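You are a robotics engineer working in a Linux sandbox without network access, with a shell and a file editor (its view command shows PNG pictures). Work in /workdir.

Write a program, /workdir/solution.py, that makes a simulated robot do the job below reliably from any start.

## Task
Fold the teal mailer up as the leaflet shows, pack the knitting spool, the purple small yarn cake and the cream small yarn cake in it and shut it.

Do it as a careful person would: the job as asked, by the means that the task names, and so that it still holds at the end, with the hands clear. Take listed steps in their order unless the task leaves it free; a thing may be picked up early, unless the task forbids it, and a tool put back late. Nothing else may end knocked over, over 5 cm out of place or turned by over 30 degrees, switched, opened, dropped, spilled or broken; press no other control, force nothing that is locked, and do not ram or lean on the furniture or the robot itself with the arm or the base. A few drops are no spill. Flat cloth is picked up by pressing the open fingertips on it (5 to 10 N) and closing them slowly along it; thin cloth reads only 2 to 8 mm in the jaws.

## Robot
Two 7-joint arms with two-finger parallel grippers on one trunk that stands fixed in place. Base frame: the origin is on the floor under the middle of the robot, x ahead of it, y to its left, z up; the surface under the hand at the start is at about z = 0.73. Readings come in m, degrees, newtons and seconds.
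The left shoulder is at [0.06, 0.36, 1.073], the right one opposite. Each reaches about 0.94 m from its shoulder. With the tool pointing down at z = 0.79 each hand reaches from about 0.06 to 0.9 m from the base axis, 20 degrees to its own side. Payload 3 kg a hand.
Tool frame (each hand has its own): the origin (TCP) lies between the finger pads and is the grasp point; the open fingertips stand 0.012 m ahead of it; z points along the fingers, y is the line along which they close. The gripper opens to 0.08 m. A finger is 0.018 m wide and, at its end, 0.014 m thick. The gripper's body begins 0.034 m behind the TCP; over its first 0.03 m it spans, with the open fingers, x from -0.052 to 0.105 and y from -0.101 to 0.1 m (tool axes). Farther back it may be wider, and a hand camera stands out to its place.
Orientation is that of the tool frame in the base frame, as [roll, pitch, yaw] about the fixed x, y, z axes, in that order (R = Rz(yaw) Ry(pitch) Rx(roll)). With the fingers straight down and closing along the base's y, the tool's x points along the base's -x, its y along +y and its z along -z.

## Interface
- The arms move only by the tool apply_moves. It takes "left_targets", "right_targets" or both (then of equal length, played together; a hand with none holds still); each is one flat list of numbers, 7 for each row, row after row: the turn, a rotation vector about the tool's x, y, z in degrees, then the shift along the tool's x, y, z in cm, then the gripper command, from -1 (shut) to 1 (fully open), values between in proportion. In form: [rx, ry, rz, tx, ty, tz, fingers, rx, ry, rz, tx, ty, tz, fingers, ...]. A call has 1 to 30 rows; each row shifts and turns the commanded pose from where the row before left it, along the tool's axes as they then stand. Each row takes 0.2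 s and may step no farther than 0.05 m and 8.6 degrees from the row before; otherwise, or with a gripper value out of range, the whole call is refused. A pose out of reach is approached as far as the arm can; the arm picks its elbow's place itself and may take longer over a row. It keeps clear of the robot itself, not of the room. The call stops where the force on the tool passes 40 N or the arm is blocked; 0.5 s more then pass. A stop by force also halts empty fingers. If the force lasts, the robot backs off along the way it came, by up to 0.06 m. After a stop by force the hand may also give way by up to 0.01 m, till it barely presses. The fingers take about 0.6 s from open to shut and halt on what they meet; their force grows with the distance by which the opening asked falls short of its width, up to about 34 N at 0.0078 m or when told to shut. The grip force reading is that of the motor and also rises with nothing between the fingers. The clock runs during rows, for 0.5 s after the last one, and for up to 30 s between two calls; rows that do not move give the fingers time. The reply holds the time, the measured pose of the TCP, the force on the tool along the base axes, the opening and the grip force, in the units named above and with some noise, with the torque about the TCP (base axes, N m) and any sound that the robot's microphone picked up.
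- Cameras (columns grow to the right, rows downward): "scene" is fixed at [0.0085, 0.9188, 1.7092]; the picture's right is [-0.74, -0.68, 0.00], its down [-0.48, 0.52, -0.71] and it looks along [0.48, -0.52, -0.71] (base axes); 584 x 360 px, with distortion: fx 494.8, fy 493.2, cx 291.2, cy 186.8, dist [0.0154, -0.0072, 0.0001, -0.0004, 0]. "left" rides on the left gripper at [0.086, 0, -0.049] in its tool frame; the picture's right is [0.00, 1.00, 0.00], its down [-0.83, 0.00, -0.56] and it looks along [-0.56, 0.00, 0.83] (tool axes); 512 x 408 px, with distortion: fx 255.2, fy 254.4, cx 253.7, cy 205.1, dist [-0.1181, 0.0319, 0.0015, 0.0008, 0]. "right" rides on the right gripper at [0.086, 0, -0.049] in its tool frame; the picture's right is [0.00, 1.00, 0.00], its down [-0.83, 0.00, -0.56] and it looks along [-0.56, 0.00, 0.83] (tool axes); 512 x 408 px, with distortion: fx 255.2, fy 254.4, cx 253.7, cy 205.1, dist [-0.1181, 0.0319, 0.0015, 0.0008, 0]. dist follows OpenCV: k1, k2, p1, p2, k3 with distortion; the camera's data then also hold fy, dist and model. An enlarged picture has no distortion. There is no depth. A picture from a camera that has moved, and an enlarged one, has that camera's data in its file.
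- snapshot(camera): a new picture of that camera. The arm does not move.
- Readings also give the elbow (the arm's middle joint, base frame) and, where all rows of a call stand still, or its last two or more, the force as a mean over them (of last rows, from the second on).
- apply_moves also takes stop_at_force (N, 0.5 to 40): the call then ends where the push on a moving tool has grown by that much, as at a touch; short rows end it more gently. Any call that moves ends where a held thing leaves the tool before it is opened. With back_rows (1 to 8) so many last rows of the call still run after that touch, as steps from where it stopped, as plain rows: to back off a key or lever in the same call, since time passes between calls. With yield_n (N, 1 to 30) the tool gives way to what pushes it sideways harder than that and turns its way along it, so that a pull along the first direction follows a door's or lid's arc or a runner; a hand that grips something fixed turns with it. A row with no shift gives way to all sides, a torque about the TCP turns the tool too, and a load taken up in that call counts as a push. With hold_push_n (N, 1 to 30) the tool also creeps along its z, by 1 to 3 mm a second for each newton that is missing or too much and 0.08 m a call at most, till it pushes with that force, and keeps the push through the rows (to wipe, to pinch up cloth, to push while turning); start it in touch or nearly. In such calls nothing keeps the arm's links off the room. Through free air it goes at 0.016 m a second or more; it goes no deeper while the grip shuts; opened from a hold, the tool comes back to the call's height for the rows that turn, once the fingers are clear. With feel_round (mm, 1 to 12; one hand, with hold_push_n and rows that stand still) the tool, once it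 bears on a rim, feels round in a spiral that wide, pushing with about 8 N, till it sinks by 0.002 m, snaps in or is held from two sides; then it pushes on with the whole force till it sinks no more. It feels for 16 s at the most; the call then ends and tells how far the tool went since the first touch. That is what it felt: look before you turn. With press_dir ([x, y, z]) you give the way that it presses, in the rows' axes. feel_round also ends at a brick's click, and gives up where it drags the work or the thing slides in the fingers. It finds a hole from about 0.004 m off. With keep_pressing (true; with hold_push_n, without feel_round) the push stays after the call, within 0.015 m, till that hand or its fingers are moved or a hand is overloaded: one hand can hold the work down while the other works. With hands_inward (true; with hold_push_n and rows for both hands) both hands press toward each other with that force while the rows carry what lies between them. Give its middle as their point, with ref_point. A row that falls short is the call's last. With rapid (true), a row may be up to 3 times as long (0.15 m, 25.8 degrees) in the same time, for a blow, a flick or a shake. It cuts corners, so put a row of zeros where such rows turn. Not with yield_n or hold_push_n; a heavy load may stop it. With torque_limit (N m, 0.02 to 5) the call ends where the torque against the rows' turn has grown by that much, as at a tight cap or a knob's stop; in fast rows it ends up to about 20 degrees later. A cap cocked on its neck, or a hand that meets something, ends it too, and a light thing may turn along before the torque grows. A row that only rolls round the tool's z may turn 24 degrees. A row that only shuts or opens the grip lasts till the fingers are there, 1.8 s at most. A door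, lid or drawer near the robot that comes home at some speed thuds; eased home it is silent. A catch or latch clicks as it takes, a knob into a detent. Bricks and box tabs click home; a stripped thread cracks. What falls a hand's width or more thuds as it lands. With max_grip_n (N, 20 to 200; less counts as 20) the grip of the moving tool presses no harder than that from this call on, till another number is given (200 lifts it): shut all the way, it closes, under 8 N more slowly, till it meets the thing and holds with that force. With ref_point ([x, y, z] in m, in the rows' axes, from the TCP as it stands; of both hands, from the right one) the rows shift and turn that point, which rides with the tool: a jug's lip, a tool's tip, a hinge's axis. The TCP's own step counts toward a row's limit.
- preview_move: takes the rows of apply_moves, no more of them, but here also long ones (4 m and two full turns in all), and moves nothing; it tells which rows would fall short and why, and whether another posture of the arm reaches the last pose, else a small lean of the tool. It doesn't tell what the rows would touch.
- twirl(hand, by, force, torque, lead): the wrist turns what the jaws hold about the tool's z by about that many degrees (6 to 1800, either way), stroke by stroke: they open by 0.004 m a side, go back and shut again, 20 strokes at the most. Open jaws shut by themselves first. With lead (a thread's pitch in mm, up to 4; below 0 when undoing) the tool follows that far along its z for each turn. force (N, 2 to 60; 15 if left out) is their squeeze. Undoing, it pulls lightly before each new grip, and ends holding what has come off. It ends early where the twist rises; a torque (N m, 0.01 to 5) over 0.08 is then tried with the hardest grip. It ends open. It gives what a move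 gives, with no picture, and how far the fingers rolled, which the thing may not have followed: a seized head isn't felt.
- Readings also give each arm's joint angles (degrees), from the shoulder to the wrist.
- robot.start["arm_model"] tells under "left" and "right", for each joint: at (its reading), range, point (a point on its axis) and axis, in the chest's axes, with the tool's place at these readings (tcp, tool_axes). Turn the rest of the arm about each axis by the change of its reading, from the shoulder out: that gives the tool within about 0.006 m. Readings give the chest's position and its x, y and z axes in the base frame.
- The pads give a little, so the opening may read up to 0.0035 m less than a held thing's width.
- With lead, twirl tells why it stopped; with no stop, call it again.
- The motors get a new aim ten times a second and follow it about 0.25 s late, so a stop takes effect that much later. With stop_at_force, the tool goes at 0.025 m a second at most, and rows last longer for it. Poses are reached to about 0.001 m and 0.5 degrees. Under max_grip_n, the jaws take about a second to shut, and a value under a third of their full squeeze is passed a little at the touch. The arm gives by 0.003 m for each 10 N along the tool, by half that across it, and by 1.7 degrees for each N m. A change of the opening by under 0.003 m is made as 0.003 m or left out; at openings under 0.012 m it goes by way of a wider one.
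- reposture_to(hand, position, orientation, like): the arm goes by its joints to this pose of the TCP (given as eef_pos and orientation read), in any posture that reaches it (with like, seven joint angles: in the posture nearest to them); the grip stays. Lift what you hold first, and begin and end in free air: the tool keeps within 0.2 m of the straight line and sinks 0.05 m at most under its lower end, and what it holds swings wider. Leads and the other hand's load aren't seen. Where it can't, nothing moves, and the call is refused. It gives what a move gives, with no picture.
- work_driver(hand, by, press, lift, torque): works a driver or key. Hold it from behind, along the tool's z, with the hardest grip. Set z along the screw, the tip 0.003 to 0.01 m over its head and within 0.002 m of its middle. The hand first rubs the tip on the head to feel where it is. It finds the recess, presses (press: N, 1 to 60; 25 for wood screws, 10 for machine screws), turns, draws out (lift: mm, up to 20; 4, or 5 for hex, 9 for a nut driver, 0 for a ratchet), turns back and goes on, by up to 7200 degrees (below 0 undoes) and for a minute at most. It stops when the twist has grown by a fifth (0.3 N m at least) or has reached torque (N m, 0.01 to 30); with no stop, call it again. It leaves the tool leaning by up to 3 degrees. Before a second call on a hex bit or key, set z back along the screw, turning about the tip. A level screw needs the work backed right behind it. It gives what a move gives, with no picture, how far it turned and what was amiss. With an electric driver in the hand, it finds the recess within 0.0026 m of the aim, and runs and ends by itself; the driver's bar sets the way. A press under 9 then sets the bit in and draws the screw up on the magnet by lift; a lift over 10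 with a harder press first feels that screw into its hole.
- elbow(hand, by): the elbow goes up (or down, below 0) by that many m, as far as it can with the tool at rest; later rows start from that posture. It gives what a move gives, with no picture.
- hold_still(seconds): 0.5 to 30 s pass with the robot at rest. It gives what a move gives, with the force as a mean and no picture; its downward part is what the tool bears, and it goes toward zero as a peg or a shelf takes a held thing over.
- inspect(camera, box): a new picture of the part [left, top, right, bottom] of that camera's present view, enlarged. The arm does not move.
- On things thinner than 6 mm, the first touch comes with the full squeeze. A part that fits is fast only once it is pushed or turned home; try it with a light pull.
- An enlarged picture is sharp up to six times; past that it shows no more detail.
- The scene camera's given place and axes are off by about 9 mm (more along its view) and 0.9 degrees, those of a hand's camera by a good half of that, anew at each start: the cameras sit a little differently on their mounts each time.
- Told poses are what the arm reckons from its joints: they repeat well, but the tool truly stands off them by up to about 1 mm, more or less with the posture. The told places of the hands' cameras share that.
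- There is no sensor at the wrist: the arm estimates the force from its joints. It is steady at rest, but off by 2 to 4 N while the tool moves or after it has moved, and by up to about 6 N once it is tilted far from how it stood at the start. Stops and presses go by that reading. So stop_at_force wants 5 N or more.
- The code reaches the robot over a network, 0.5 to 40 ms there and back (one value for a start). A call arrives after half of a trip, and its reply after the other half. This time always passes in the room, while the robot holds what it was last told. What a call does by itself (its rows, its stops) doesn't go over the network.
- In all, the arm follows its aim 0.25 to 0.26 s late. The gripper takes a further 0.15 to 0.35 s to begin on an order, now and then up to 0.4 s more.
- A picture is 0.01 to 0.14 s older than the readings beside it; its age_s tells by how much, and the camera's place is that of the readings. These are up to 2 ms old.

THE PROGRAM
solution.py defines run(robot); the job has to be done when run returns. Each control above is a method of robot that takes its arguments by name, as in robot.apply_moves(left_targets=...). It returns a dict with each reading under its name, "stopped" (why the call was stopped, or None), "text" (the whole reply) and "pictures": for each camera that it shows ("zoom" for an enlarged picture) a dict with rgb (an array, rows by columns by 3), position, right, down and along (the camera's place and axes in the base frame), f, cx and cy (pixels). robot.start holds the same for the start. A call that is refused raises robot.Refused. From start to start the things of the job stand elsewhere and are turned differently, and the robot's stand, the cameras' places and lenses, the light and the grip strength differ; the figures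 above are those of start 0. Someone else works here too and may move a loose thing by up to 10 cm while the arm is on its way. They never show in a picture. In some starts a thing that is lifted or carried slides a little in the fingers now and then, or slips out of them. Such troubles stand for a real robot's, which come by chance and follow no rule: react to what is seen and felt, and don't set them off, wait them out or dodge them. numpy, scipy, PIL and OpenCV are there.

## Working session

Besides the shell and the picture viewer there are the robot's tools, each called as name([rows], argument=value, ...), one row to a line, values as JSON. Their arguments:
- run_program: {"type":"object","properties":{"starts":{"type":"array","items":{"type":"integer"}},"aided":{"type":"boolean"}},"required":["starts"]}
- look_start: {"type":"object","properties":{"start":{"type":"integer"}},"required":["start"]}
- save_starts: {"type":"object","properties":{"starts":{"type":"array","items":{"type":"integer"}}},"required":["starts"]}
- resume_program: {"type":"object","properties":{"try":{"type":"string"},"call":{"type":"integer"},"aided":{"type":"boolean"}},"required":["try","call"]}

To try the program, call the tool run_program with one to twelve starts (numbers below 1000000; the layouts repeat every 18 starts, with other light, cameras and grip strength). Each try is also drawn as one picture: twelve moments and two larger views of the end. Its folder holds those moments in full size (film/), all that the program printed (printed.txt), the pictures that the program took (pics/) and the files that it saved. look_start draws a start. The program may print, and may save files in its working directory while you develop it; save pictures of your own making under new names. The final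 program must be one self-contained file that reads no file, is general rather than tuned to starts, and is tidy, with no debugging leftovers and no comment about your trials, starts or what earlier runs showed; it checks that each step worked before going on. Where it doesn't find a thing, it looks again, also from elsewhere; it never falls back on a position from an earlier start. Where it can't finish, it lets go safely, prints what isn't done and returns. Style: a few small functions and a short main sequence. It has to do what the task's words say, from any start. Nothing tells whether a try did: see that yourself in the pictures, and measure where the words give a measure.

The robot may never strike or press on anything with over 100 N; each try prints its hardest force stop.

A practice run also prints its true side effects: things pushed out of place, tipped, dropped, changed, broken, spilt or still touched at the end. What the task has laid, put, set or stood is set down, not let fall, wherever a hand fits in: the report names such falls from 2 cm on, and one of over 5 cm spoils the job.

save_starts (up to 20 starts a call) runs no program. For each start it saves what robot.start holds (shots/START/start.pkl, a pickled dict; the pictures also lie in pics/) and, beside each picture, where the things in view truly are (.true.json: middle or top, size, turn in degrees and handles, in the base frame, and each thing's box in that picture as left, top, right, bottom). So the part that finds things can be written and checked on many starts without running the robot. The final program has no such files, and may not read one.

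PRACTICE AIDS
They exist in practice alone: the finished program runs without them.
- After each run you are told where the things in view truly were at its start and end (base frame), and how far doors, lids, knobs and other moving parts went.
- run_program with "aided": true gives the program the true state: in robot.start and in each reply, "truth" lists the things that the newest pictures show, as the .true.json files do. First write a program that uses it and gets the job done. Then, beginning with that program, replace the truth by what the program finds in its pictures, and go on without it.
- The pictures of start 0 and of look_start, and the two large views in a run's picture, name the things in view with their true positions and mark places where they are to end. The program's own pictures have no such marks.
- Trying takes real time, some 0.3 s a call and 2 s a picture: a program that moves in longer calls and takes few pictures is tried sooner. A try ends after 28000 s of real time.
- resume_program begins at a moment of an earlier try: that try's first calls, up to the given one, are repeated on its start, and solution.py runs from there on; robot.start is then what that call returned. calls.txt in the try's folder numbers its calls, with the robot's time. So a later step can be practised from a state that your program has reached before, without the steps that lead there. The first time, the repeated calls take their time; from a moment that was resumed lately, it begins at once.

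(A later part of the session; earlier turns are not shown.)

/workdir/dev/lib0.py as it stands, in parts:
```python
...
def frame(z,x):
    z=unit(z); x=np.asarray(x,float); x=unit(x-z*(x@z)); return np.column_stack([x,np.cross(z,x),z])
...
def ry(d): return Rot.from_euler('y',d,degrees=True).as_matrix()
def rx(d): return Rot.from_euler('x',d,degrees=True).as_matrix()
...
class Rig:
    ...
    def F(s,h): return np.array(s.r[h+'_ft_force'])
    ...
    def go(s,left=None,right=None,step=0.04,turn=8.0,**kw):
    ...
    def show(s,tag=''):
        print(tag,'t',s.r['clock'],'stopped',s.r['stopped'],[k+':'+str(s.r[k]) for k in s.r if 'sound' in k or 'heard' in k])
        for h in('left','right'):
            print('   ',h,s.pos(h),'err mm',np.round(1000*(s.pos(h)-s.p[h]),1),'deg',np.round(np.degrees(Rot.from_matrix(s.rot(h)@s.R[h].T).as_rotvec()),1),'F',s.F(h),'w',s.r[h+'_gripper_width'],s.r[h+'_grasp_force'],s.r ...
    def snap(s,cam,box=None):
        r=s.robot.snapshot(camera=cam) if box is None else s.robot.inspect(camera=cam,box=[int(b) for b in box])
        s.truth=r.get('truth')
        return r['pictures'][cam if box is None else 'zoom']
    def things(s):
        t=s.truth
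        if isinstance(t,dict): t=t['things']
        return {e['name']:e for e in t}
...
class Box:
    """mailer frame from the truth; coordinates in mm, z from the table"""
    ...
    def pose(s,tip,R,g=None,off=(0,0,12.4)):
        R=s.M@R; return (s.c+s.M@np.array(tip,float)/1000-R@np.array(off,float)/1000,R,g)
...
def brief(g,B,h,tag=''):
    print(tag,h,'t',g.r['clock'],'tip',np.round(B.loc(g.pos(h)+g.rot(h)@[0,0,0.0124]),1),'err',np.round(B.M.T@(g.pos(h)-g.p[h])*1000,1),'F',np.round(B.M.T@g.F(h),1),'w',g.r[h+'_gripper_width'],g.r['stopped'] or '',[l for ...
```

```bash
cd /workdir; cut -c1-230 runs/005_start0/printed.txt
```

```text
 left t 5.0 tip [-11.7  -0.2   6.3] err [ 0.1 -0.2  5.5] F [-1.  -0.8 13.6] w 0.0  []
outer [-14.    0.  -12.4]
 right t 8.0 tip [229.    0.2   0.2] err [1.  0.1 0. ] F [0.5 1.1 0.4] w 0.0  []
210.0 right t 8.9 tip [224.6  -0.1   0. ] err [ 0.6 -0.1 -0.2] F [ 0.8 -0.1  1.4] w 0.0  []
209.0 right t 9.7 tip [222.8   0.4   0.4] err [-0.2  0.4  0.2] F [1.6 0.3 0.5] w 0.0  []
208.0 right t 10.4 tip [223.1   0.3   0.2] err [1.1 0.2 0. ] F [1.7 0.1 0.6] w 0.0  []
207.0 right t 11.1 tip [221.9  -0.2   0.3] err [ 0.9 -0.2  0.1] F [0.9 0.3 0.4] w 0.0  []
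206.0 right t 11.8 tip [221.    0.2   0.7] err [1.  0.2 0.5] F [2.5 1.2 0.6] w 0.0  []
205.0 right t 12.5 tip [220.9   0.3   0.7] err [1.9 0.2 0.5] F [3.8 1.8 1.7] w 0.0  []
204.0 right t 13.3 tip [220.7   0.2   0.7] err [2.7 0.2 0.5] F [ 6.  -0.3  2.5] w 0.0  []
1 right t 14.0 tip [220.6  -0.    1.6] err [ 2.6 -0.  -0.5] F [ 5.7  0.1 -0.8] w 0.0  []
2 right t 14.7 tip [220.3  -0.3   3.3] err [ 2.4 -0.4 -0.8] F [ 4.9  1.6 -0.4] w 0.0  []
4 right t 15.6 tip [220.3  -0.1   7.3] err [ 2.6 -0.1 -0.6] F [5.  0.5 0. ] w 0.0  []
   TRUTH [0.548, 0.199, 0.731] -66.0 0 {'right inner wall': 1.1, 'right wall top': 1.3, 'front wall': 0.0, 'back wall': -0.0, 'right outer wall': 2.0, 'left outer wall': 0.0, 'left front ear': 0.0, 'left back ear': 0.0, 'right bac
6 right t 16.6 tip [220.   -0.2  11.2] err [ 2.5 -0.2 -0.6] F [ 4.5 -0.4  1.1] w 0.0  []
9 right t 17.5 tip [219.1  -0.2  16.8] err [ 2.4 -0.2 -0.7] F [3.9 0.3 0.1] w 0.0  []
12 right t 18.4 tip [218.1  -0.   22.6] err [ 2.5 -0.  -0.6] F [4.1 2.1 1.2] w 0.0  []
16 right t 19.6 tip [216.1  -0.1  30.2] err [ 2.3 -0.1 -0.5] F [ 4.   0.5 -0.5] w 0.0  []
20 right t 20.7 tip [213.6   0.   37.3] err [ 2.2  0.  -0.7] F [2.6 0.2 0.4] w 0.0  []
   TRUTH [0.548, 0.199, 0.731] -66.0 0 {'right inner wall': 7.7, 'right wall top': 8.5, 'front wall': 0.0, 'back wall': 0.0, 'right outer wall': 10.7, 'left outer wall': 0.0, 'left front ear': 0.0, 'left back ear': 0.0, 'left wall
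   TRUTH [0.548, 0.199, 0.731] -66.0 0 {'front wall': 0.0, 'back wall': 0.0, 'right inner wall': -0.2, 'left outer wall': 0.0, 'right wall top': -0.2, 'left front ear': 0.0, 'left back ear': 0.0, 'left wall top': -0.0, 'right oute
pad [ 40.    0.  -12.4]
 right t 25.1 tip [174.6   0.3   2.6] err [0.7 0.3 2.4] F [ 2.5 -0.6  6.2] w 0.0798  []
210.0 right t 26.0 tip [171.7   0.8   2.5] err [1.8 0.8 2.3] F [ 3.1 -0.6  5.4] w 0.0797  []
209.0 right t 26.7 tip [171.5   0.9   2.4] err [2.6 0.9 2.2] F [ 4.5 -0.7  5.6] w 0.0794  []
208.0 right t 27.4 tip [170.2   0.8   2.6] err [2.3 0.8 2.4] F [4.5 0.4 5.1] w 0.0795  []
207.0 right t 28.2 tip [169.5   1.    2.6] err [2.6 0.9 2.4] F [4.8 0.4 5.2] w 0.0794  []
206.0 right t 28.9 tip [168.4   1.    2.7] err [2.4 1.  2.5] F [4.1 0.6 5.7] w 0.0795  []
205.0 right t 29.6 tip [167.6   1.4   2.6] err [2.7 1.3 2.4] F [4.7 0.5 5.9] w 0.0795  []
204.0 right t 30.3 tip [167.7   1.4   2.6] err [3.7 1.3 2.4] F [5.8 0.  6.2] w 0.0797  []
203.0 right t 31.1 tip [167.5   1.3   2.6] err [4.6 1.3 2.4] F [7.2 0.4 6.3] w 0.0797  []
1 right t 31.8 tip [167.3   1.1   2.8] err [4.3 1.1 0.7] F [7.  1.9 3.6] w 0.0799  []
2 right t 32.5 tip [162.5   0.    2.8] err [-0.4  0.  -1.2] F [-0.5  0.7  0.3] w 0.0799  []
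4 right t 33.4 tip [162.8  -0.4   7.1] err [ 0.  -0.4 -0.7] F [0.1 1.6 0.8] w 0.0799  []
   TRUTH [0.548, 0.199, 0.731] -66.0 0 {'right wall top': 0.0, 'right inner wall': -0.0, 'right outer wall': 0.0, 'front wall': 0.0, 'back wall': 0.0, 'right front ear': 0.0, 'right back ear': 0.0, 'left outer wall': 0.0, 'left fr
6 right t 34.4 tip [162.6   0.1  11.2] err [ 0.3  0.1 -0.5] F [ 1.5  1.2 -0.3] w 0.0799  []
9 right t 35.3 tip [162.2   0.5  16.7] err [ 0.6  0.5 -0.6] F [ 1.1  0.4 -0.6] w 0.0799  []
12 right t 36.2 tip [160.7   0.1  22.8] err [ 0.1  0.1 -0.2] F [ 0.7  0.6 -0.3] w 0.0799  []
16 right t 37.4 tip [159.2  -0.   30.2] err [ 0.5 -0.  -0.2] F [0.5 0.6 0.1] w 0.0799  []
20 right t 38.5 tip [156.6  -0.4  37. ] err [ 0.3 -0.4 -0.7] F [-0.1  0.1  0.4] w 0.0799  []
   TRUTH [0.548, 0.199, 0.731] -66.0 0 {'right wall top': 0.0, 'right inner wall': -0.0, 'right outer wall': 0.0, 'front wall': 0.0, 'back wall': 0.0, 'right front ear': 0.0, 'right back ear': 0.0, 'left outer wall': 0.0, 'left fr
   TRUTH [0.548, 0.199, 0.731] -66.0 0 {'right inner wall': -0.0, 'right wall top': 0.0, 'front wall': 0.0, 'back wall': 0.0, 'right outer wall': 0.0, 'left outer wall': 0.0, 'left front ear': 0.0, 'right back ear': 0.0, 'right fr
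narrow [ -9.    0.  -12.4]
 right t 45.9 tip [223.5  -0.4   0.1] err [ 0.5 -0.4 -0.1] F [0.4 0.5 1.2] w 0.0  []
210.0 right t 46.8 tip [219.8  -0.    0. ] err [ 0.8 -0.  -0.2] F [2.1 1.7 2. ] w 0.0  []
209.0 right t 47.5 tip [218.7   0.6   0. ] err [ 0.6  0.6 -0.2] F [2.3 0.4 3.1] w 0.0  []
208.0 right t 48.3 tip [218.1   0.3   0. ] err [ 1.1  0.3 -0.2] F [2.8 2.1 3. ] w 0.0  []
207.0 right t 49.0 tip [217.4   0.4  -0.2] err [ 1.4  0.4 -0.4] F [3.  0.8 3. ] w 0.0  []
206.0 right t 49.7 tip [216.4   0.2   0.2] err [1.4 0.2 0. ] F [ 2.9 -0.3  2.9] w 0.0  []
205.0 right t 50.4 tip [216.3   0.2   0.2] err [2.3 0.2 0. ] F [ 5.4 -0.7  3.4] w 0.0  []
1 right t 51.1 tip [216.4   0.2   0.7] err [ 2.3  0.2 -1.4] F [4.3 1.4 1.1] w 0.0  []
2 right t 51.9 tip [216.3   0.3   2.4] err [ 2.3  0.3 -1.7] F [4.1 1.4 0.8] w 0.0  []
4 right t 52.8 tip [216.2   0.4   5.9] err [ 2.4  0.4 -2.1] F [4.2 1.1 0.1] w 0.0  []
   TRUTH [0.548, 0.199, 0.731] -66.0 0 {'right inner wall': 0.2, 'right wall top': 0.6, 'front wall': 0.0, 'back wall': 0.0, 'right outer wall': 2.5, 'left outer wall': 0.0, 'left front ear': 0.0, 'left back ear': 0.0, 'right back
6 right t 53.8 tip [213.9   0.2  10.9] err [ 0.5  0.2 -1. ] F [0.9 0.8 0.3] w 0.0  []
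9 right t 54.7 tip [212.7   0.3  16.7] err [-0.   0.3 -1. ] F [0.2 0.7 1. ] w 0.0  []
12 right t 55.6 tip [212.2   0.2  22.6] err [ 0.6  0.2 -0.8] F [ 0.6  0.5 -1. ] w 0.0  []
16 right t 56.7 tip [210.3   0.2  30. ] err [ 0.6  0.2 -1. ] F [0.3 0.3 0.4] w 0.0  []
20 right t 57.8 tip [208.2  -0.1  37.5] err [ 0.9 -0.1 -0.9] F [-1.   0.7  0.1] w 0.0  []
   TRUTH [0.548, 0.199, 0.731] -66.0 0 {'right inner wall': 0.4, 'right wall top': 0.7, 'front wall': 0.0, 'back wall': 0.0, 'right outer wall': 0.8, 'left outer wall': 0.0, 'left front ear': 0.0, 'left back ear': 0.0, 'right back
   TRUTH [0.548, 0.199, 0.731] -66.0 0 {'right inner wall': 0.4, 'front wall': 0.0, 'back wall': 0.0, 'left outer wall': 0.0, 'right wall top': 0.7, 'left front ear': 0.0, 'left back ear': 0.0, 'right outer wall': 0.8, 'left wall 
```

```bash
cd /workdir; cat > dev/e4.py <<'EOF'
def run(robot):
    g=Rig(robot); B=Box(g)
    RL=ry(-30)@frame([0,0,-1],[-1,0,0])
    RR=ry(15)@frame([0,0,-1],[1,0,0])
    g.go(left=B.pose([-60,35,60],RL,-1,(9,0,12.4)))
    g.go(left=B.pose([-60,35,8],RL,-1,(9,0,12.4)))
    g.go(left=B.pose([-60,35,-3],RL,-1,(9,0,12.4)),step=0.003); brief(g,B,'left')
    RR=frame([0,0,-1],[1,0,0]); off=(0,-13.3,12.4); print(RR@off)
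    U=75
    g.go(right=B.pose([U,-120,100],RR,-1,off)); g.show()
    g.go(right=B.pose([U,-120,6],RR,-1,off))
    g.go(right=B.pose([U,-116,0.2],RR,-1,off),step=0.003); brief(g,B,'right')
    F0=B.M.T@g.F('right')
    for v in np.arange(-112,-104,1.0):
        g.go(right=B.pose([U,v,0.2],RR,None,off),step=0.002); brief(g,B,'right',v)
        if (B.M.T@g.F('right')-F0)[1]<-4.5: break
    r=-v-56.5
    def arc(a,r,dz=0.2): return B.pose([U,-56.5-r*np.cos(np.radians(a)),dz+r*np.sin(np.radians(a))],RR,None,off)
    def look(tag):
        g.snap('right');T=g.things()
        if 'teal mailer front wall' not in T: g.snap('left');T=g.things()
        print('   >>',tag,T['teal mailer']['centre'],T['teal mailer']['tilt'],{k[12:]:e['now'] for k,e in T.items() if 'now' in e and 'front' in k})
    g.go(right=[arc(a,r) for a in range(3,31,3)],step=0.003); brief(g,B,'right',30); look(30)
    g.go(right=[arc(30,r-d) for d in range(2,16,2)],step=0.003); brief(g,B,'right',30); look('in')
    for A in (50,70,90,110,130,150,170):
        g.go(right=[arc(a,42,1.5) for a in range(30,A+1,5)],step=0.005); brief(g,B,'right',A); look(A)
        g.go(right=[arc(a,42,1.5) for a in range(A,19,-5)],step=0.005); brief(g,B,'right',A); look('released')
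    robot.hold_still(seconds=20); look('20 s later')
EOF
cat dev/lib0.py dev/e4.py > solution.py
```

```text
(no output)
```

run_program(starts=[0], aided=true)

```text
start 0: the program ran to its end; ended at 99 s after 46 calls; force stops 0; side effects: kit box is still touched; picture: runs/006_start0/film.png
truly, at the start (base frame, m): teal mailer middle [0.548, 0.198, 0.731], turned -66.0 degrees; knitting spool middle [0.736, -0.217, 0.751], turned 124.0 degrees; teal mailer inside top [0.552, 0.2, 0.733], turned -66.0 degrees; small yarn cake middle [0.661, -0.253, 0.753], turned -56.0 degrees; small yarn cake middle [0.604, -0.321, 0.753], turned -16.0 degrees; wooden tray middle [0.668, -0.263, 0.737], turned 124.0 degrees; teal mailer back wall middle [0.625, 0.233, 0.731], turned to -0.0 degrees (shut 90.0, open 0.0); teal mailer lid middle [0.7, 0.266, 0.731], turned to -0.0 degrees (shut 90.0, open 0.0); teal mailer left back ear middle [0.577, 0.337, 0.731], turned to 0.0 degrees (shut 90.0, open 0.0); teal mailer left lid wing middle [0.66, 0.36, 0.731], turned to 0.0 degrees (shut 90.0, open 0.0); teal mailer left outer wall middle [0.499, 0.309, 0.731], turned to -0.0 degrees (shut 90.0, open 0.0); teal mailer right back ear middle [0.67, 0.127, 0.731], turned to 0.0 degrees (shut 90.0, open 0.0); teal mailer right lid wing middle [0.743, 0.173, 0.731], turned to 0.0 degrees (shut 90.0, open 0.0); teal mailer left wall top middle [0.486, 0.337, 0.731], turned to 0.0 degrees (shut 90.0, open 0.0); teal mailer tuck flap middle [0.772, 0.298, 0.731], turned to -0.0 degrees (shut 90.0, open 0.0); teal mailer right outer wall middle [0.597, 0.088, 0.731], turned to -0.0 degrees (shut 90.0, open 0.0)
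truly, at the end (base frame, m): teal mailer middle [0.55, 0.199, 0.731], turned -65.0 degrees; knitting spool middle [0.736, -0.217, 0.751], turned 124.0 degrees; teal mailer inside top [0.553, 0.201, 0.733], turned -65.0 degrees; teal mailer right front ear middle [0.522, 0.06, 0.732], turned to -0.0 degrees (shut 90.0, open 0.0); teal mailer left outer wall middle [0.499, 0.309, 0.732], turned to 0.0 degrees (shut 90.0, open 0.0); teal mailer left back ear middle [0.577, 0.338, 0.732], turned to 0.0 degrees (shut 90.0, open 0.0); teal mailer back wall middle [0.626, 0.234, 0.731], turned to 0.0 degrees (shut 90.0, open 0.0); teal mailer front wall middle [0.473, 0.164, 0.732], turned to 0.7 degrees (shut 90.0, open 0.0); teal mailer left wall top middle [0.486, 0.337, 0.732], turned to -0.0 degrees (shut 90.0, open 0.0); teal mailer right outer wall middle [0.6, 0.089, 0.732], turned to 0.0 degrees (shut 90.0, open 0.0); teal mailer left inner wall middle [0.474, 0.365, 0.732], turned to -0.0 degrees (shut 90.0, open 0.0); teal mailer left front ear middle [0.427, 0.269, 0.732], turned to -0.0 degrees (shut 90.0, open 0.0); teal mailer right wall top middle [0.613, 0.061, 0.732], turned to -0.0 degrees (shut 90.0, open 0.0); teal mailer left lid wing middle [0.66, 0.362, 0.732], turned to 0.0 degrees (shut 90.0, open 0.0); teal mailer lid middle [0.701, 0.268, 0.731], turned to -0.0 degrees (shut 90.0, open 0.0); teal mailer right inner wall middle [0.625, 0.033, 0.732], turned to -0.0 degrees (shut 90.0, open 0.0)
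truly, parts that move: teal mailer back wall turns from 90 (shut) to 0 (open) degrees: -0 at the start, -0 to -0 on the way, 0 at the end; teal mailer lid turns from 90 (shut) to 0 (open) degrees: -0 at the start, -0 to -0 on the way, -0 at the end; teal mailer left back ear turns from 90 (shut) to 0 (open) degrees: 0 at the start, 0 to 0 on the way, 0 at the end; teal mailer left lid wing turns from 90 (shut) to 0 (open) degrees: 0 at the start, 0 to 0 on the way, 0 at the end; teal mailer left outer wall turns from 90 (shut) to 0 (open) degrees: -0 at the start, -0 to -0 on the way, 0 at the end; teal mailer right back ear turns from 90 (shut) to 0 (open) degrees: 0 at the start, 0 to 0 on the way, 0 at the end; teal mailer right lid wing turns from 90 (shut) to 0 (open) degrees: 0 at the start, 0 to 0 on the way, 0 at the end; teal mailer left wall top turns from 90 (shut) to 0 (open) degrees: 0 at the start, 0 to 0 on the way, -0 at the end
0.0  []
   >> released [0.55, 0.199, 0.731] 0 {'right front ear': 0.0, 'front wall': 0.7, 'left front ear': 0.0}
70 right t 25.1 tip [ 75.4 -83.7  41. ] err [0.4 0.4 0. ] F [-0.1  0.2  0.2] w 0.0  []
   >> 70 [0.55, 0.199, 0.731] 0 {'right front ear': 0.0, 'front wall': 0.7, 'left front ear': 0.0}
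70 right t 27.8 tip [  76.  -109.2   15.6] err [ 0.9 -0.  -0.3] F [-0.2  1.   1.1] w 0.0  []
   >> released [0.55, 0.199, 0.731] 0 {'right front ear': 0.0, 'front wall': 0.7, 'left front ear': 0.0}
90 right t 31.2 tip [ 75.5 -70.1  43.6] err [ 0.5 -0.3  0.1] F [ 0.9  0.4 -0.1] w 0.0  []
   >> 90 [0.55, 0.199, 0.731] 0 {'right front ear': 0.0, 'front wall': 0.7, 'left front ear': 0.0}
90 right t 34.7 tip [  75.6 -109.6   15.6] err [ 0.6 -0.4 -0.3] F [ 0.3  0.5 -0.6] w 0.0  []
   >> released [0.55, 0.199, 0.731] 0 {'right front ear': 0.0, 'front wall': 0.7, 'left front ear': 0.0}
110 right t 38.9 tip [ 75.7 -55.6  40.9] err [ 0.7 -0.2 -0.1] F [-0.4  2.3 -0.2] w 0.0  []
   >> 110 [0.55, 0.199, 0.731] 0 {'right front ear': 0.0, 'front wall': 0.7, 'left front ear': 0.0}
110 right t 43.2 tip [  75.6 -109.2   15.4] err [ 0.6  0.  -0.5] F [-0.5  0.6 -0.1] w 0.0  []
   >> released [0.55, 0.199, 0.731] 0 {'right front ear': 0.0, 'front wall': 0.7, 'left front ear': 0.0}
130 right t 48.2 tip [ 76.  -43.1  33.3] err [ 1.  -0.3 -0.4] F [-0.9  0.5  0.4] w 0.0  []
   >> 130 [0.55, 0.199, 0.731] 0 {'right front ear': 0.0, 'front wall': 0.7, 'left front ear': 0.0}
130 right t 53.4 tip [  75.7 -109.6   15.5] err [ 0.7 -0.3 -0.4] F [0.3 0.7 0.6] w 0.0  []
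   >> released [0.55, 0.199, 0.731] 0 {'right front ear': 0.0, 'front wall': 0.7, 'left front ear': 0.0}
150 right t 59.1 tip [ 75.4 -33.7  22. ] err [ 0.4 -0.3 -0.5] F [-0.3  2.3  0.6] w 0.0  []
   >> 150 [0.55, 0.199, 0.731] 0 {'right front ear': 0.0, 'front wall': 0.7}
150 right t 65.1 tip [  75.1 -109.6   15.5] err [ 0.1 -0.4 -0.4] F [-0.9  0.5 -0.7] w 0.0  []
   >> released [0.55, 0.199, 0.731] 0 {'right front ear': 0.0, 'front wall': 0.7, 'left front ear': 0.0}
170 right t 71.6 tip [ 75.4 -29.1   8. ] err [ 0.4 -0.6 -0.8] F [0.4 1.  0.1] w 0.0  []
   >> 170 [0.55, 0.199, 0.731] 0 {'right front ear': 0.0, 'front wall': 0.7}
170 right t 78.9 tip [  75.5 -109.8   15.8] err [ 0.5 -0.6 -0.1] F [0.9 1.2 0.1] w 0.0  []
   >> released [0.55, 0.199, 0.731] 0 {'right front ear': -0.0, 'front wall': 0.7, 'left front ear': -0.0}
   >> 20 s later [0.55, 0.199, 0.731] 0 {'right front ear': -0.0, 'front wall': 0.7, 'left front ear': -0.0}
```

```bash
cd /workdir; cut -c1-230 runs/006_start0/printed.txt
```

```text
 left t 4.6 tip [-51.5  34.7   6.9] err [ 0.7 -0.4  5.4] F [-3.1 -2.  13.2] w 0.0  []
[  0.   13.3 -12.4]
 t 8.2 stopped None []
    left [0.5562 0.2648 0.7476] err mm [ 0.1 -0.8  5.4] deg [ 0.2 -0.1 -0.2] F [-2.8  1.8 12.8] w 0.0 26.5 [-19.8, 35.9, 30.3, 131.2, 75.8, 9.4, -137.2]
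    right [0.4569 0.0753 0.8417] err mm [ 0.   0.1 -0.7] deg [-0.1 -0.1 -0.2] F [ 0.6  0.9 -1. ] w 0.0 27.0 [25.0, 29.0, 22.6, 118.3, -18.6, 36.1, -53.7]
 right t 10.5 tip [  75.3 -129.2    0.2] err [0.2 0.1 0. ] F [0.7 1.6 0.9] w 0.0  []
-112.0 right t 11.4 tip [  75.  -125.6    0.4] err [-0.  -0.3  0.2] F [0.9 0.9 0. ] w 0.0  []
-111.0 right t 12.1 tip [  75.5 -124.5    0.5] err [ 0.5 -0.2  0.3] F [0.3 1.  0.6] w 0.0  []
-110.0 right t 12.9 tip [  75.5 -124.3    0.3] err [ 0.5 -1.   0.1] F [ 1.4 -1.4  2.8] w 0.0  []
-109.0 right t 13.6 tip [  76.2 -123.     0.3] err [ 1.1 -0.7  0.1] F [ 1.1 -1.9  1.4] w 0.0  []
-108.0 right t 14.3 tip [  76.1 -122.6    0.4] err [ 1.  -1.3  0.2] F [ 1.7 -3.1  1.8] w 0.0  []
30 right t 16.8 tip [  75.1 -114.    26.2] err [0.1 0.4 0.2] F [-0.4  0.4  1.1] w 0.0  []
   >> 30 [0.55, 0.199, 0.731] 0 {'right front ear': 0.0, 'front wall': 0.7, 'left front ear': 0.0}
30 right t 18.8 tip [  75.5 -102.8   19.2] err [ 0.4 -0.5  0.3] F [-0.3  0.7  0.7] w 0.0  []
   >> in [0.55, 0.199, 0.731] 0 {'right front ear': 0.0, 'front wall': 0.7, 'left front ear': 0.0}
50 right t 20.5 tip [ 75.2 -96.7  33.5] err [ 0.2  0.1 -0.2] F [-0.2 -0.2  0.5] w 0.0  []
   >> 50 [0.55, 0.199, 0.731] 0 {'right front ear': 0.0, 'front wall': 0.7, 'left front ear': 0.0}
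50 right t 22.5 tip [  74.8 -109.6   15.3] err [-0.2 -0.4 -0.6] F [-0.   1.2  0.5] w 0.0  []
   >> released [0.55, 0.199, 0.731] 0 {'right front ear': 0.0, 'front wall': 0.7, 'left front ear': 0.0}
70 right t 25.1 tip [ 75.4 -83.7  41. ] err [0.4 0.4 0. ] F [-0.1  0.2  0.2] w 0.0  []
   >> 70 [0.55, 0.199, 0.731] 0 {'right front ear': 0.0, 'front wall': 0.7, 'left front ear': 0.0}
70 right t 27.8 tip [  76.  -109.2   15.6] err [ 0.9 -0.  -0.3] F [-0.2  1.   1.1] w 0.0  []
   >> released [0.55, 0.199, 0.731] 0 {'right front ear': 0.0, 'front wall': 0.7, 'left front ear': 0.0}
90 right t 31.2 tip [ 75.5 -70.1  43.6] err [ 0.5 -0.3  0.1] F [ 0.9  0.4 -0.1] w 0.0  []
   >> 90 [0.55, 0.199, 0.731] 0 {'right front ear': 0.0, 'front wall': 0.7, 'left front ear': 0.0}
90 right t 34.7 tip [  75.6 -109.6   15.6] err [ 0.6 -0.4 -0.3] F [ 0.3  0.5 -0.6] w 0.0  []
   >> released [0.55, 0.199, 0.731] 0 {'right front ear': 0.0, 'front wall': 0.7, 'left front ear': 0.0}
110 right t 38.9 tip [ 75.7 -55.6  40.9] err [ 0.7 -0.2 -0.1] F [-0.4  2.3 -0.2] w 0.0  []
   >> 110 [0.55, 0.199, 0.731] 0 {'right front ear': 0.0, 'front wall': 0.7, 'left front ear': 0.0}
110 right t 43.2 tip [  75.6 -109.2   15.4] err [ 0.6  0.  -0.5] F [-0.5  0.6 -0.1] w 0.0  []
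   >> released [0.55, 0.199, 0.731] 0 {'right front ear': 0.0, 'front wall': 0.7, 'left front ear': 0.0}
130 right t 48.2 tip [ 76.  -43.1  33.3] err [ 1.  -0.3 -0.4] F [-0.9  0.5  0.4] w 0.0  []
   >> 130 [0.55, 0.199, 0.731] 0 {'right front ear': 0.0, 'front wall': 0.7, 'left front ear': 0.0}
130 right t 53.4 tip [  75.7 -109.6   15.5] err [ 0.7 -0.3 -0.4] F [0.3 0.7 0.6] w 0.0  []
   >> released [0.55, 0.199, 0.731] 0 {'right front ear': 0.0, 'front wall': 0.7, 'left front ear': 0.0}
150 right t 59.1 tip [ 75.4 -33.7  22. ] err [ 0.4 -0.3 -0.5] F [-0.3  2.3  0.6] w 0.0  []
   >> 150 [0.55, 0.199, 0.731] 0 {'right front ear': 0.0, 'front wall': 0.7}
150 right t 65.1 tip [  75.1 -109.6   15.5] err [ 0.1 -0.4 -0.4] F [-0.9  0.5 -0.7] w 0.0  []
   >> released [0.55, 0.199, 0.731] 0 {'right front ear': 0.0, 'front wall': 0.7, 'left front ear': 0.0}
170 right t 71.6 tip [ 75.4 -29.1   8. ] err [ 0.4 -0.6 -0.8] F [0.4 1.  0.1] w 0.0  []
   >> 170 [0.55, 0.199, 0.731] 0 {'right front ear': 0.0, 'front wall': 0.7}
170 right t 78.9 tip [  75.5 -109.8   15.8] err [ 0.5 -0.6 -0.1] F [0.9 1.2 0.1] w 0.0  []
   >> released [0.55, 0.199, 0.731] 0 {'right front ear': -0.0, 'front wall': 0.7, 'left front ear': -0.0}
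   >> 20 s later [0.55, 0.199, 0.731] 0 {'right front ear': -0.0, 'front wall': 0.7, 'left front ear': -0.0}
```

```bash
cd /workdir; cat > dev/e4.py <<'EOF'
def run(robot):
    g=Rig(robot); B=Box(g)
    RL=rx(-25)@frame([0,0,-1],[0,-1,0])
    RL=rx(-20)@frame([0,0,-1],[0,1,0]); print(RL)
    RL=rx(-25)@frame([0,0,-1],[0,-1,0])
    o=(-9,0,12.4)
    g.go(left=B.pose([0,70,60],RL,1,o))
    g.go(left=B.pose([0,70,8],RL,1,o))
    g.go(left=B.pose([0,70,-4],RL,1,o),step=0.003); brief(g,B,'left')
    RR=rx(3)@frame([0,0,-1],[1,0,0]); off=(0,-13.3,12.4); print(RR@off)
    U=30
    g.go(right=B.pose([U,-120,100],RR,-1,off)); g.show()
    g.go(right=B.pose([U,-120,6],RR,-1,off))
    g.go(right=B.pose([U,-116,1.2],RR,-1,off),step=0.003); brief(g,B,'right')
    F0=B.M.T@g.F('right')
    for v in np.arange(-112,-104,1.0):
        g.go(right=B.pose([U,v,1.2],RR,None,off),step=0.002); brief(g,B,'right',v)
        if (B.M.T@g.F('right')-F0)[1]<-6: break
    r=-v-56.5
    def arc(a,r,dz=1.2): return B.pose([U,-56.5-r*np.cos(np.radians(a)),dz+r*np.sin(np.radians(a))],RR,None,off)
    def look(tag):
        g.snap('right');T=g.things()
        if 'teal mailer front wall' not in T: g.snap('left');T=g.things()
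        print('   >>',tag,T['teal mailer']['centre'],T['teal mailer']['tilt'],{k[12:]:e['now'] for k,e in T.items() if 'now' in e and 'front' in k})
        return T['teal mailer front wall']['now']
    for A in (6,12,18,24,30):
        g.go(right=[arc(a,r) for a in (A-4,A-2,A)],step=0.003); brief(g,B,'right',A)
        if look(A)<2: return
    g.go(right=[arc(30,r-d) for d in range(2,16,2)],step=0.003); brief(g,B,'right',30); look('in')
    for A in (50,70,90,110,130,150,170):
        g.go(right=[arc(a,42,1.5) for a in range(30,A+1,5)],step=0.005); brief(g,B,'right',A); look(A)
        g.go(right=[arc(a,42,1.5) for a in range(A,19,-5)],step=0.005); brief(g,B,'right',A); look('released')
    robot.hold_still(seconds=20); look('20 s later')
EOF
cat dev/lib0.py dev/e4.py > solution.py
```

```text
(no output)
```

run_program(starts=[0], aided=true)

```text
start 0: the program ran to its end; ended at 17 s after 16 calls; force stops 0; side effects: kit box front is still touched; kit box back is still touched; picture: runs/007_start0/film.png
truly, at the start (base frame, m): teal mailer middle [0.548, 0.198, 0.731], turned -66.0 degrees; knitting spool middle [0.736, -0.217, 0.751], turned 124.0 degrees; teal mailer inside top [0.552, 0.2, 0.733], turned -66.0 degrees; small yarn cake middle [0.661, -0.253, 0.753], turned -56.0 degrees; small yarn cake middle [0.604, -0.321, 0.753], turned -16.0 degrees; wooden tray middle [0.668, -0.263, 0.737], turned 124.0 degrees; teal mailer back wall middle [0.625, 0.233, 0.731], turned to -0.0 degrees (shut 90.0, open 0.0); teal mailer lid middle [0.7, 0.266, 0.731], turned to -0.0 degrees (shut 90.0, open 0.0); teal mailer left back ear middle [0.577, 0.337, 0.731], turned to 0.0 degrees (shut 90.0, open 0.0); teal mailer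 left lid wing middle [0.66, 0.36, 0.731], turned to 0.0 degrees (shut 90.0, open 0.0); teal mailer left outer wall middle [0.499, 0.309, 0.731], turned to -0.0 degrees (shut 90.0, open 0.0); teal mailer right back ear middle [0.67, 0.127, 0.731], turned to 0.0 degrees (shut 90.0, open 0.0); teal mailer right lid wing middle [0.743, 0.173, 0.731], turned to 0.0 degrees (shut 90.0, open 0.0); teal mailer left wall top middle [0.486, 0.337, 0.731], turned to 0.0 degrees (shut 90.0, open 0.0); teal mailer tuck flap middle [0.772, 0.298, 0.731], turned to -0.0 degrees (shut 90.0, open 0.0); teal mailer right outer wall middle [0.597, 0.088, 0.731], turned to -0.0 degrees (shut 90.0, open 0.0)
truly, at the end (base frame, m): teal mailer middle [0.551, 0.199, 0.733], turned -66.0 degrees; knitting spool middle [0.736, -0.217, 0.751], turned 124.0 degrees; teal mailer inside top [0.555, 0.201, 0.734], turned -66.0 degrees; teal mailer back wall middle [0.628, 0.233, 0.731], turned to 1.0 degrees (shut 90.0, open 0.0); teal mailer front wall middle [0.474, 0.165, 0.734], turned to -0.0 degrees (shut 90.0, open 0.0); teal mailer right front ear middle [0.522, 0.061, 0.734], turned to 0.0 degrees (shut 90.0, open 0.0); teal mailer lid middle [0.703, 0.266, 0.732], turned to 0.0 degrees (shut 90.0, open 0.0); teal mailer right back ear middle [0.673, 0.127, 0.732], turned to 0.0 degrees (shut 90.0, open 0.0); teal mailer left back ear middle [0.58, 0.337, 0.732], turned to 0.0 degrees (shut 90.0, open 0.0); teal mailer right outer wall middle [0.6, 0.088, 0.733], turned to 0.1 degrees (shut 90.0, open 0.0); teal mailer left outer wall middle [0.502, 0.31, 0.733], turned to 0.1 degrees (shut 90.0, open 0.0); teal mailer right lid wing middle [0.745, 0.173, 0.732], turned to 0.0 degrees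 (shut 90.0, open 0.0); teal mailer left lid wing middle [0.663, 0.36, 0.732], turned to 0.0 degrees (shut 90.0, open 0.0); teal mailer left front ear middle [0.429, 0.271, 0.734], turned to 0.0 degrees (shut 90.0, open 0.0); teal mailer right wall top middle [0.612, 0.06, 0.733], turned to -0.0 degrees (shut 90.0, open 0.0); teal mailer left wall top middle [0.49, 0.338, 0.733], turned to -0.0 degrees (shut 90.0, open 0.0)
truly, parts that move: teal mailer back wall turns from 90 (shut) to 0 (open) degrees: -0 at the start, -0 to 1 on the way, 1 at the end; teal mailer lid turns from 90 (shut) to 0 (open) degrees: -0 at the start, -0 to -0 on the way, 0 at the end; teal mailer left back ear turns from 90 (shut) to 0 (open) degrees: 0 at the start, 0 to 0 on the way, 0 at the end; teal mailer left lid wing turns from 90 (shut) to 0 (open) degrees: 0 at the start, 0 to 0 on the way, 0 at the end; teal mailer left outer wall turns from 90 (shut) to 0 (open) degrees: -0 at the start, -0 to 0.1 on the way, 0.1 at the end; teal mailer right back ear turns from 90 (shut) to 0 (open) degrees: 0 at the start, 0 to 0 on the way, 0 at the end; teal mailer right lid wing turns from 90 (shut) to 0 (open) degrees: 0 at the start, 0 to 0 on the way, 0 at the end; teal mailer left wall top turns from 90 (shut) to 0 (open) degrees: 0 at the start, 0 to 0 on the way, -0 at the end
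[[ 0.      1.      0.    ]
 [ 0.9397  0.     -0.342 ]
 [-0.342   0.     -0.9397]]
 left t 4.3 tip [ 1.3 63.1  6.2] err [1.3 1.2 6.5] F [-4.5 -2.6 14.9] w 0.0799  []
[  0.      13.9307 -11.6869]
 t 7.8 stopped None []
    left [0.6109 0.2247 0.7475] err mm [ 1.6 -0.7  6.5] deg [ 0.1 -0.3  0.1] F [-3.7  2.7 14.5] w 0.0799 0.1 [6.0, 43.8, 4.6, 103.1, 12.8, 54.7, 24.7]
    right [0.4375 0.1159 0.8424] err mm [-0.4 -0.1  0.7] deg [-0.3 -0.   0. ] F [ 1.4 -0.9  0.7] w 0.0 26.2 [28.6, 30.9, 23.3, 115.6, -23.3, 35.3, -46.4]
 right t 10.0 tip [  30.1 -129.7    0.8] err [ 0.1 -0.4  0.3] F [0.3 0.2 0.9] w 0.0  []
-112.0 right t 11.0 tip [  30.3 -126.     0.9] err [ 0.3 -0.7  0.4] F [0.3 1.4 0.2] w 0.0  []
-111.0 right t 11.7 tip [  30.2 -124.9    0.3] err [ 0.1 -0.6 -0.2] F [1.9 0.3 2.8] w 0.0  []
-110.0 right t 12.4 tip [  30.9 -123.9    0.6] err [ 0.9 -0.6  0.1] F [0.3 0.5 1. ] w 0.0  []
-109.0 right t 13.1 tip [  30.3 -123.1    1. ] err [ 0.3 -0.8  0.5] F [ 2.1 -1.6  2.6] w 0.0  []
-108.0 right t 13.9 tip [  30.2 -122.6    0.8] err [ 0.2 -1.3  0.3] F [ 1.7 -3.4  3.8] w 0.0  []
-107.0 right t 14.6 tip [  30.3 -122.4    0.8] err [ 0.3 -2.1  0.3] F [ 2.1 -4.9  4.5] w 0.0  []
-106.0 right t 15.3 tip [  30.2 -121.6    0.8] err [ 0.2 -2.3  0.3] F [ 2.6 -5.8  5.3] w 0.0  []
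-105.0 right t 16.0 tip [  30.1 -121.3    0.8] err [ 0.  -2.9  0.3] F [ 3.1 -6.8  5.9] w 0.0  []
6 right t 17.1 tip [  30.1 -121.2    3.7] err [ 0.1 -3.1 -1.9] F [ 1.3 -5.   0. ] w 0.0  []
   >> 6 [0.551, 0.199, 0.733] 1 {'front wall': -0.0, 'right front ear': 0.0, 'left front ear': 0.0}
```

```bash
cd /workdir; cut -c1-230 runs/007_start0/printed.txt
```

```text
[[ 0.      1.      0.    ]
 [ 0.9397  0.     -0.342 ]
 [-0.342   0.     -0.9397]]
 left t 4.3 tip [ 1.3 63.1  6.2] err [1.3 1.2 6.5] F [-4.5 -2.6 14.9] w 0.0799  []
[  0.      13.9307 -11.6869]
 t 7.8 stopped None []
    left [0.6109 0.2247 0.7475] err mm [ 1.6 -0.7  6.5] deg [ 0.1 -0.3  0.1] F [-3.7  2.7 14.5] w 0.0799 0.1 [6.0, 43.8, 4.6, 103.1, 12.8, 54.7, 24.7]
    right [0.4375 0.1159 0.8424] err mm [-0.4 -0.1  0.7] deg [-0.3 -0.   0. ] F [ 1.4 -0.9  0.7] w 0.0 26.2 [28.6, 30.9, 23.3, 115.6, -23.3, 35.3, -46.4]
 right t 10.0 tip [  30.1 -129.7    0.8] err [ 0.1 -0.4  0.3] F [0.3 0.2 0.9] w 0.0  []
-112.0 right t 11.0 tip [  30.3 -126.     0.9] err [ 0.3 -0.7  0.4] F [0.3 1.4 0.2] w 0.0  []
-111.0 right t 11.7 tip [  30.2 -124.9    0.3] err [ 0.1 -0.6 -0.2] F [1.9 0.3 2.8] w 0.0  []
-110.0 right t 12.4 tip [  30.9 -123.9    0.6] err [ 0.9 -0.6  0.1] F [0.3 0.5 1. ] w 0.0  []
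-109.0 right t 13.1 tip [  30.3 -123.1    1. ] err [ 0.3 -0.8  0.5] F [ 2.1 -1.6  2.6] w 0.0  []
-108.0 right t 13.9 tip [  30.2 -122.6    0.8] err [ 0.2 -1.3  0.3] F [ 1.7 -3.4  3.8] w 0.0  []
-107.0 right t 14.6 tip [  30.3 -122.4    0.8] err [ 0.3 -2.1  0.3] F [ 2.1 -4.9  4.5] w 0.0  []
-106.0 right t 15.3 tip [  30.2 -121.6    0.8] err [ 0.2 -2.3  0.3] F [ 2.6 -5.8  5.3] w 0.0  []
-105.0 right t 16.0 tip [  30.1 -121.3    0.8] err [ 0.  -2.9  0.3] F [ 3.1 -6.8  5.9] w 0.0  []
6 right t 17.1 tip [  30.1 -121.2    3.7] err [ 0.1 -3.1 -1.9] F [ 1.3 -5.   0. ] w 0.0  []
   >> 6 [0.551, 0.199, 0.733] 1 {'front wall': -0.0, 'right front ear': 0.0, 'left front ear': 0.0}
```

```bash
cd /workdir; cat > dev/e4.py <<'EOF'
def run(robot):
    g=Rig(robot); B=Box(g)
    RL=rx(-35)@frame([0,0,-1],[0,-1,0])
    o=(-8,0,12.4)
    g.go(left=B.pose([-20,35,60],RL,1,o))
    g.go(left=B.pose([-20,35,8],RL,1,o))
    g.go(left=B.pose([-20,35,-5],RL,1,o),step=0.003); brief(g,B,'left')
    R0=frame([0,0,-1],[0,1,0]); off=(9,0,12.4)
    U=25
    g.go(right=B.pose([U,-120,100],R0,1,off)); g.show()
    g.go(right=B.pose([U,-120,6],R0,1,off))
    g.go(right=B.pose([U,-116,0.6],R0,1,off),step=0.003); brief(g,B,'right')
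    F0=B.M.T@g.F('right')
    for v in np.arange(-112,-104,1.0):
        g.go(right=B.pose([U,v,0.6],R0,None,off),step=0.002); brief(g,B,'right',v)
        if (B.M.T@g.F('right')-F0)[1]<-5: break
    r=-v-56.5
    def arc(a,r,dz=0.6): return B.pose([U,-56.5-r*np.cos(np.radians(a)),dz+r*np.sin(np.radians(a))],rx(min(35,2.5*a))@R0,None,off)
    def look(tag):
        g.snap('right');T=g.things()
        if 'teal mailer front wall' not in T: g.snap('left');T=g.things()
        print('   >>',tag,T['teal mailer']['centre'],T['teal mailer']['tilt'],{k[12:]:e['now'] for k,e in T.items() if 'now' in e and 'front' in k})
        return T['teal mailer front wall']['now']
    for A in (6,12,18,24,30):
        g.go(right=[arc(a,r) for a in (A-4,A-2,A)],step=0.003); brief(g,B,'right',A)
        if look(A)<2 and A>6: return
    g.go(right=[arc(30,r-d) for d in range(2,16,2)],step=0.003); brief(g,B,'right',30); look('in')
    for A in (50,70,90,110,130,150,170):
        g.go(right=[arc(a,42,1.5) for a in range(30,A+1,5)],step=0.005); brief(g,B,'right',A); look(A)
        g.go(right=[arc(a,42,1.5) for a in range(A,19,-5)],step=0.005); brief(g,B,'right',A); look('released')
    robot.hold_still(seconds=20); look('20 s later')
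EOF
cat dev/lib0.py dev/e4.py > solution.py
```

```text
(no output)
```

run_program(starts=[0], aided=true)

```text
start 0: the program ran to its end; ended at 21 s after 18 calls; force stops 0; side effects: kit box is still touched; picture: runs/008_start0/film.png
truly, at the start (base frame, m): teal mailer middle [0.548, 0.198, 0.731], turned -66.0 degrees; knitting spool middle [0.736, -0.217, 0.751], turned 124.0 degrees; teal mailer inside top [0.552, 0.2, 0.733], turned -66.0 degrees; small yarn cake middle [0.661, -0.253, 0.753], turned -56.0 degrees; small yarn cake middle [0.604, -0.321, 0.753], turned -16.0 degrees; wooden tray middle [0.668, -0.263, 0.737], turned 124.0 degrees; teal mailer back wall middle [0.625, 0.233, 0.731], turned to -0.0 degrees (shut 90.0, open 0.0); teal mailer lid middle [0.7, 0.266, 0.731], turned to -0.0 degrees (shut 90.0, open 0.0); teal mailer left back ear middle [0.577, 0.337, 0.731], turned to 0.0 degrees (shut 90.0, open 0.0); teal mailer left lid wing middle [0.66, 0.36, 0.731], turned to 0.0 degrees (shut 90.0, open 0.0); teal mailer left outer wall middle [0.499, 0.309, 0.731], turned to -0.0 degrees (shut 90.0, open 0.0); teal mailer right back ear middle [0.67, 0.127, 0.731], turned to 0.0 degrees (shut 90.0, open 0.0); teal mailer right lid wing middle [0.743, 0.173, 0.731], turned to 0.0 degrees (shut 90.0, open 0.0); teal mailer left wall top middle [0.486, 0.337, 0.731], turned to 0.0 degrees (shut 90.0, open 0.0); teal mailer tuck flap middle [0.772, 0.298, 0.731], turned to -0.0 degrees (shut 90.0, open 0.0); teal mailer right outer wall middle [0.597, 0.088, 0.731], turned to -0.0 degrees (shut 90.0, open 0.0)
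truly, at the end (base frame, m): teal mailer middle [0.548, 0.198, 0.731], turned -66.0 degrees; knitting spool middle [0.736, -0.217, 0.751], turned 124.0 degrees; teal mailer inside top [0.552, 0.2, 0.733], turned -66.0 degrees; teal mailer back wall middle [0.625, 0.232, 0.731], turned to 0.0 degrees (shut 90.0, open 0.0); teal mailer right front ear middle [0.519, 0.06, 0.732], turned to -0.0 degrees (shut 90.0, open 0.0); teal mailer left back ear middle [0.578, 0.337, 0.731], turned to 0.0 degrees (shut 90.0, open 0.0); teal mailer left outer wall middle [0.499, 0.309, 0.731], turned to 0.0 degrees (shut 90.0, open 0.0); teal mailer front wall middle [0.472, 0.164, 0.732], turned to -0.0 degrees (shut 90.0, open 0.0); teal mailer lid middle [0.701, 0.266, 0.732], turned to -0.0 degrees (shut 90.0, open 0.0); teal mailer left wall top middle [0.487, 0.337, 0.732], turned to -0.0 degrees (shut 90.0, open 0.0); teal mailer right back ear middle [0.67, 0.127, 0.732], turned to 0.0 degrees (shut 90.0, open 0.0); teal mailer right outer wall middle [0.597, 0.088, 0.732], turned to 0.0 degrees (shut 90.0, open 0.0); teal mailer left front ear middle [0.426, 0.27, 0.732], turned to 0.0 degrees (shut 90.0, open 0.0); teal mailer right wall top middle [0.61, 0.059, 0.732], turned to -0.0 degrees (shut 90.0, open 0.0); teal mailer left lid wing middle [0.66, 0.36, 0.731], turned to 0.0 degrees (shut 90.0, open 0.0); teal mailer right inner wall middle [0.622, 0.032, 0.732], turned to -0.0 degrees (shut 90.0, open 0.0)
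truly, parts that move: teal mailer back wall turns from 90 (shut) to 0 (open) degrees: -0 at the start, -0 to -0 on the way, 0 at the end; teal mailer lid turns from 90 (shut) to 0 (open) degrees: -0 at the start, -0 to -0 on the way, -0 at the end; teal mailer left back ear turns from 90 (shut) to 0 (open) degrees: 0 at the start, 0 to 0 on the way, 0 at the end; teal mailer left lid wing turns from 90 (shut) to 0 (open) degrees: 0 at the start, 0 to 0 on the way, 0 at the end; teal mailer left outer wall turns from 90 (shut) to 0 (open) degrees: -0 at the start, -0 to -0 on the way, 0 at the end; teal mailer right back ear turns from 90 (shut) to 0 (open) degrees: 0 at the start, 0 to 0 on the way, 0 at the end; teal mailer right lid wing turns from 90 (shut) to 0 (open) degrees: 0 at the start, 0 to 0 on the way, 0 at the end; teal mailer left wall top turns from 90 (shut) to 0 (open) degrees: 0 at the start, 0 to 0 on the way, -0 at the end
 left t 4.4 tip [-19.6  27.9   7.4] err [ 0.4 -0.5  7.9] F [-5.3 -7.4 23.2] w 0.0799  []
 t 9.5 stopped None []
    left [0.5722 0.2302 0.7476] err mm [-0.1 -0.6  7.9] deg [0. 0. 0.] F [-8.3  1.7 22.4] w 0.0799 0.1 [4.2, 43.8, 4.8, 104.1, 16.5, 63.6, 21.1]
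    right [0.4604 0.0328 0.8774] err mm [ 20.  -89.8  35. ] deg [-0.  -0.1 37.2] F [ 2.  -0.5 -0.4] w 0.0799 0.1 [117.3, 77.7, -85.9, 118.7, 81.1, 80.4, 118.5]
 right t 12.5 tip [ 112.4 -144.6   35.9] err [ 87.4 -19.6  35.3] F [0.7 1.5 0.1] w 0.0799  []
-112.0 right t 13.4 tip [ 110.2 -141.6   36.4] err [ 85.1 -20.6  35.8] F [-0.1  1.   0.2] w 0.0799  []
-111.0 right t 14.2 tip [ 109.4 -140.8   36.2] err [ 84.4 -20.8  35.6] F [-0.9 -0.3  0.5] w 0.0799  []
-110.0 right t 14.9 tip [ 108.8 -139.8   36.4] err [ 83.7 -20.8  35.8] F [0.7 0.5 0.4] w 0.0799  []
-109.0 right t 15.6 tip [ 108.2 -139.1   36. ] err [ 83.2 -21.1  35.4] F [0.6 0.4 0.5] w 0.0799  []
-108.0 right t 16.4 tip [ 107.5 -138.5   36.2] err [ 82.4 -21.6  35.6] F [0.1 0.1 0.4] w 0.0799  []
-107.0 right t 17.1 tip [ 107.5 -137.4   36.6] err [ 82.5 -21.4  36. ] F [-0.3  0.3  0.2] w 0.0799  []
-106.0 right t 17.8 tip [ 106.6 -137.    37.1] err [ 81.6 -22.   36.5] F [0.4 0.9 0.3] w 0.0799  []
-105.0 right t 18.5 tip [ 106.5 -136.5   35.9] err [ 81.5 -22.5  35.3] F [1.3 1.6 0.8] w 0.0799  []
6 right t 19.7 tip [ 106.5 -136.    39.1] err [ 83.4 -21.9  35.8] F [ 2.4  0.  -0.7] w 0.0799  []
   >> 6 [0.548, 0.198, 0.731] 0 {'right front ear': -0.0, 'front wall': -0.0, 'left front ear': 0.0}
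12 right t 20.9 tip [ 105.7 -135.    42.1] err [ 84.4 -22.1  35.9] F [ 1.2  0.2 -1. ] w 0.0799  []
   >> 12 [0.548, 0.198, 0.731] 0 {'right front ear': -0.0, 'front wall': -0.0, 'left front ear': 0.0}
```

```bash
cd /workdir; cut -c1-230 runs/008_start0/printed.txt | head -40
```

```text
 left t 4.4 tip [-19.6  27.9   7.4] err [ 0.4 -0.5  7.9] F [-5.3 -7.4 23.2] w 0.0799  []
 t 9.5 stopped None []
    left [0.5722 0.2302 0.7476] err mm [-0.1 -0.6  7.9] deg [0. 0. 0.] F [-8.3  1.7 22.4] w 0.0799 0.1 [4.2, 43.8, 4.8, 104.1, 16.5, 63.6, 21.1]
    right [0.4604 0.0328 0.8774] err mm [ 20.  -89.8  35. ] deg [-0.  -0.1 37.2] F [ 2.  -0.5 -0.4] w 0.0799 0.1 [117.3, 77.7, -85.9, 118.7, 81.1, 80.4, 118.5]
 right t 12.5 tip [ 112.4 -144.6   35.9] err [ 87.4 -19.6  35.3] F [0.7 1.5 0.1] w 0.0799  []
-112.0 right t 13.4 tip [ 110.2 -141.6   36.4] err [ 85.1 -20.6  35.8] F [-0.1  1.   0.2] w 0.0799  []
-111.0 right t 14.2 tip [ 109.4 -140.8   36.2] err [ 84.4 -20.8  35.6] F [-0.9 -0.3  0.5] w 0.0799  []
-110.0 right t 14.9 tip [ 108.8 -139.8   36.4] err [ 83.7 -20.8  35.8] F [0.7 0.5 0.4] w 0.0799  []
-109.0 right t 15.6 tip [ 108.2 -139.1   36. ] err [ 83.2 -21.1  35.4] F [0.6 0.4 0.5] w 0.0799  []
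-108.0 right t 16.4 tip [ 107.5 -138.5   36.2] err [ 82.4 -21.6  35.6] F [0.1 0.1 0.4] w 0.0799  []
-107.0 right t 17.1 tip [ 107.5 -137.4   36.6] err [ 82.5 -21.4  36. ] F [-0.3  0.3  0.2] w 0.0799  []
-106.0 right t 17.8 tip [ 106.6 -137.    37.1] err [ 81.6 -22.   36.5] F [0.4 0.9 0.3] w 0.0799  []
-105.0 right t 18.5 tip [ 106.5 -136.5   35.9] err [ 81.5 -22.5  35.3] F [1.3 1.6 0.8] w 0.0799  []
6 right t 19.7 tip [ 106.5 -136.    39.1] err [ 83.4 -21.9  35.8] F [ 2.4  0.  -0.7] w 0.0799  []
   >> 6 [0.548, 0.198, 0.731] 0 {'right front ear': -0.0, 'front wall': -0.0, 'left front ear': 0.0}
12 right t 20.9 tip [ 105.7 -135.    42.1] err [ 84.4 -22.1  35.9] F [ 1.2  0.2 -1. ] w 0.0799  []
   >> 12 [0.548, 0.198, 0.731] 0 {'right front ear': -0.0, 'front wall': -0.0, 'left front ear': 0.0}
```

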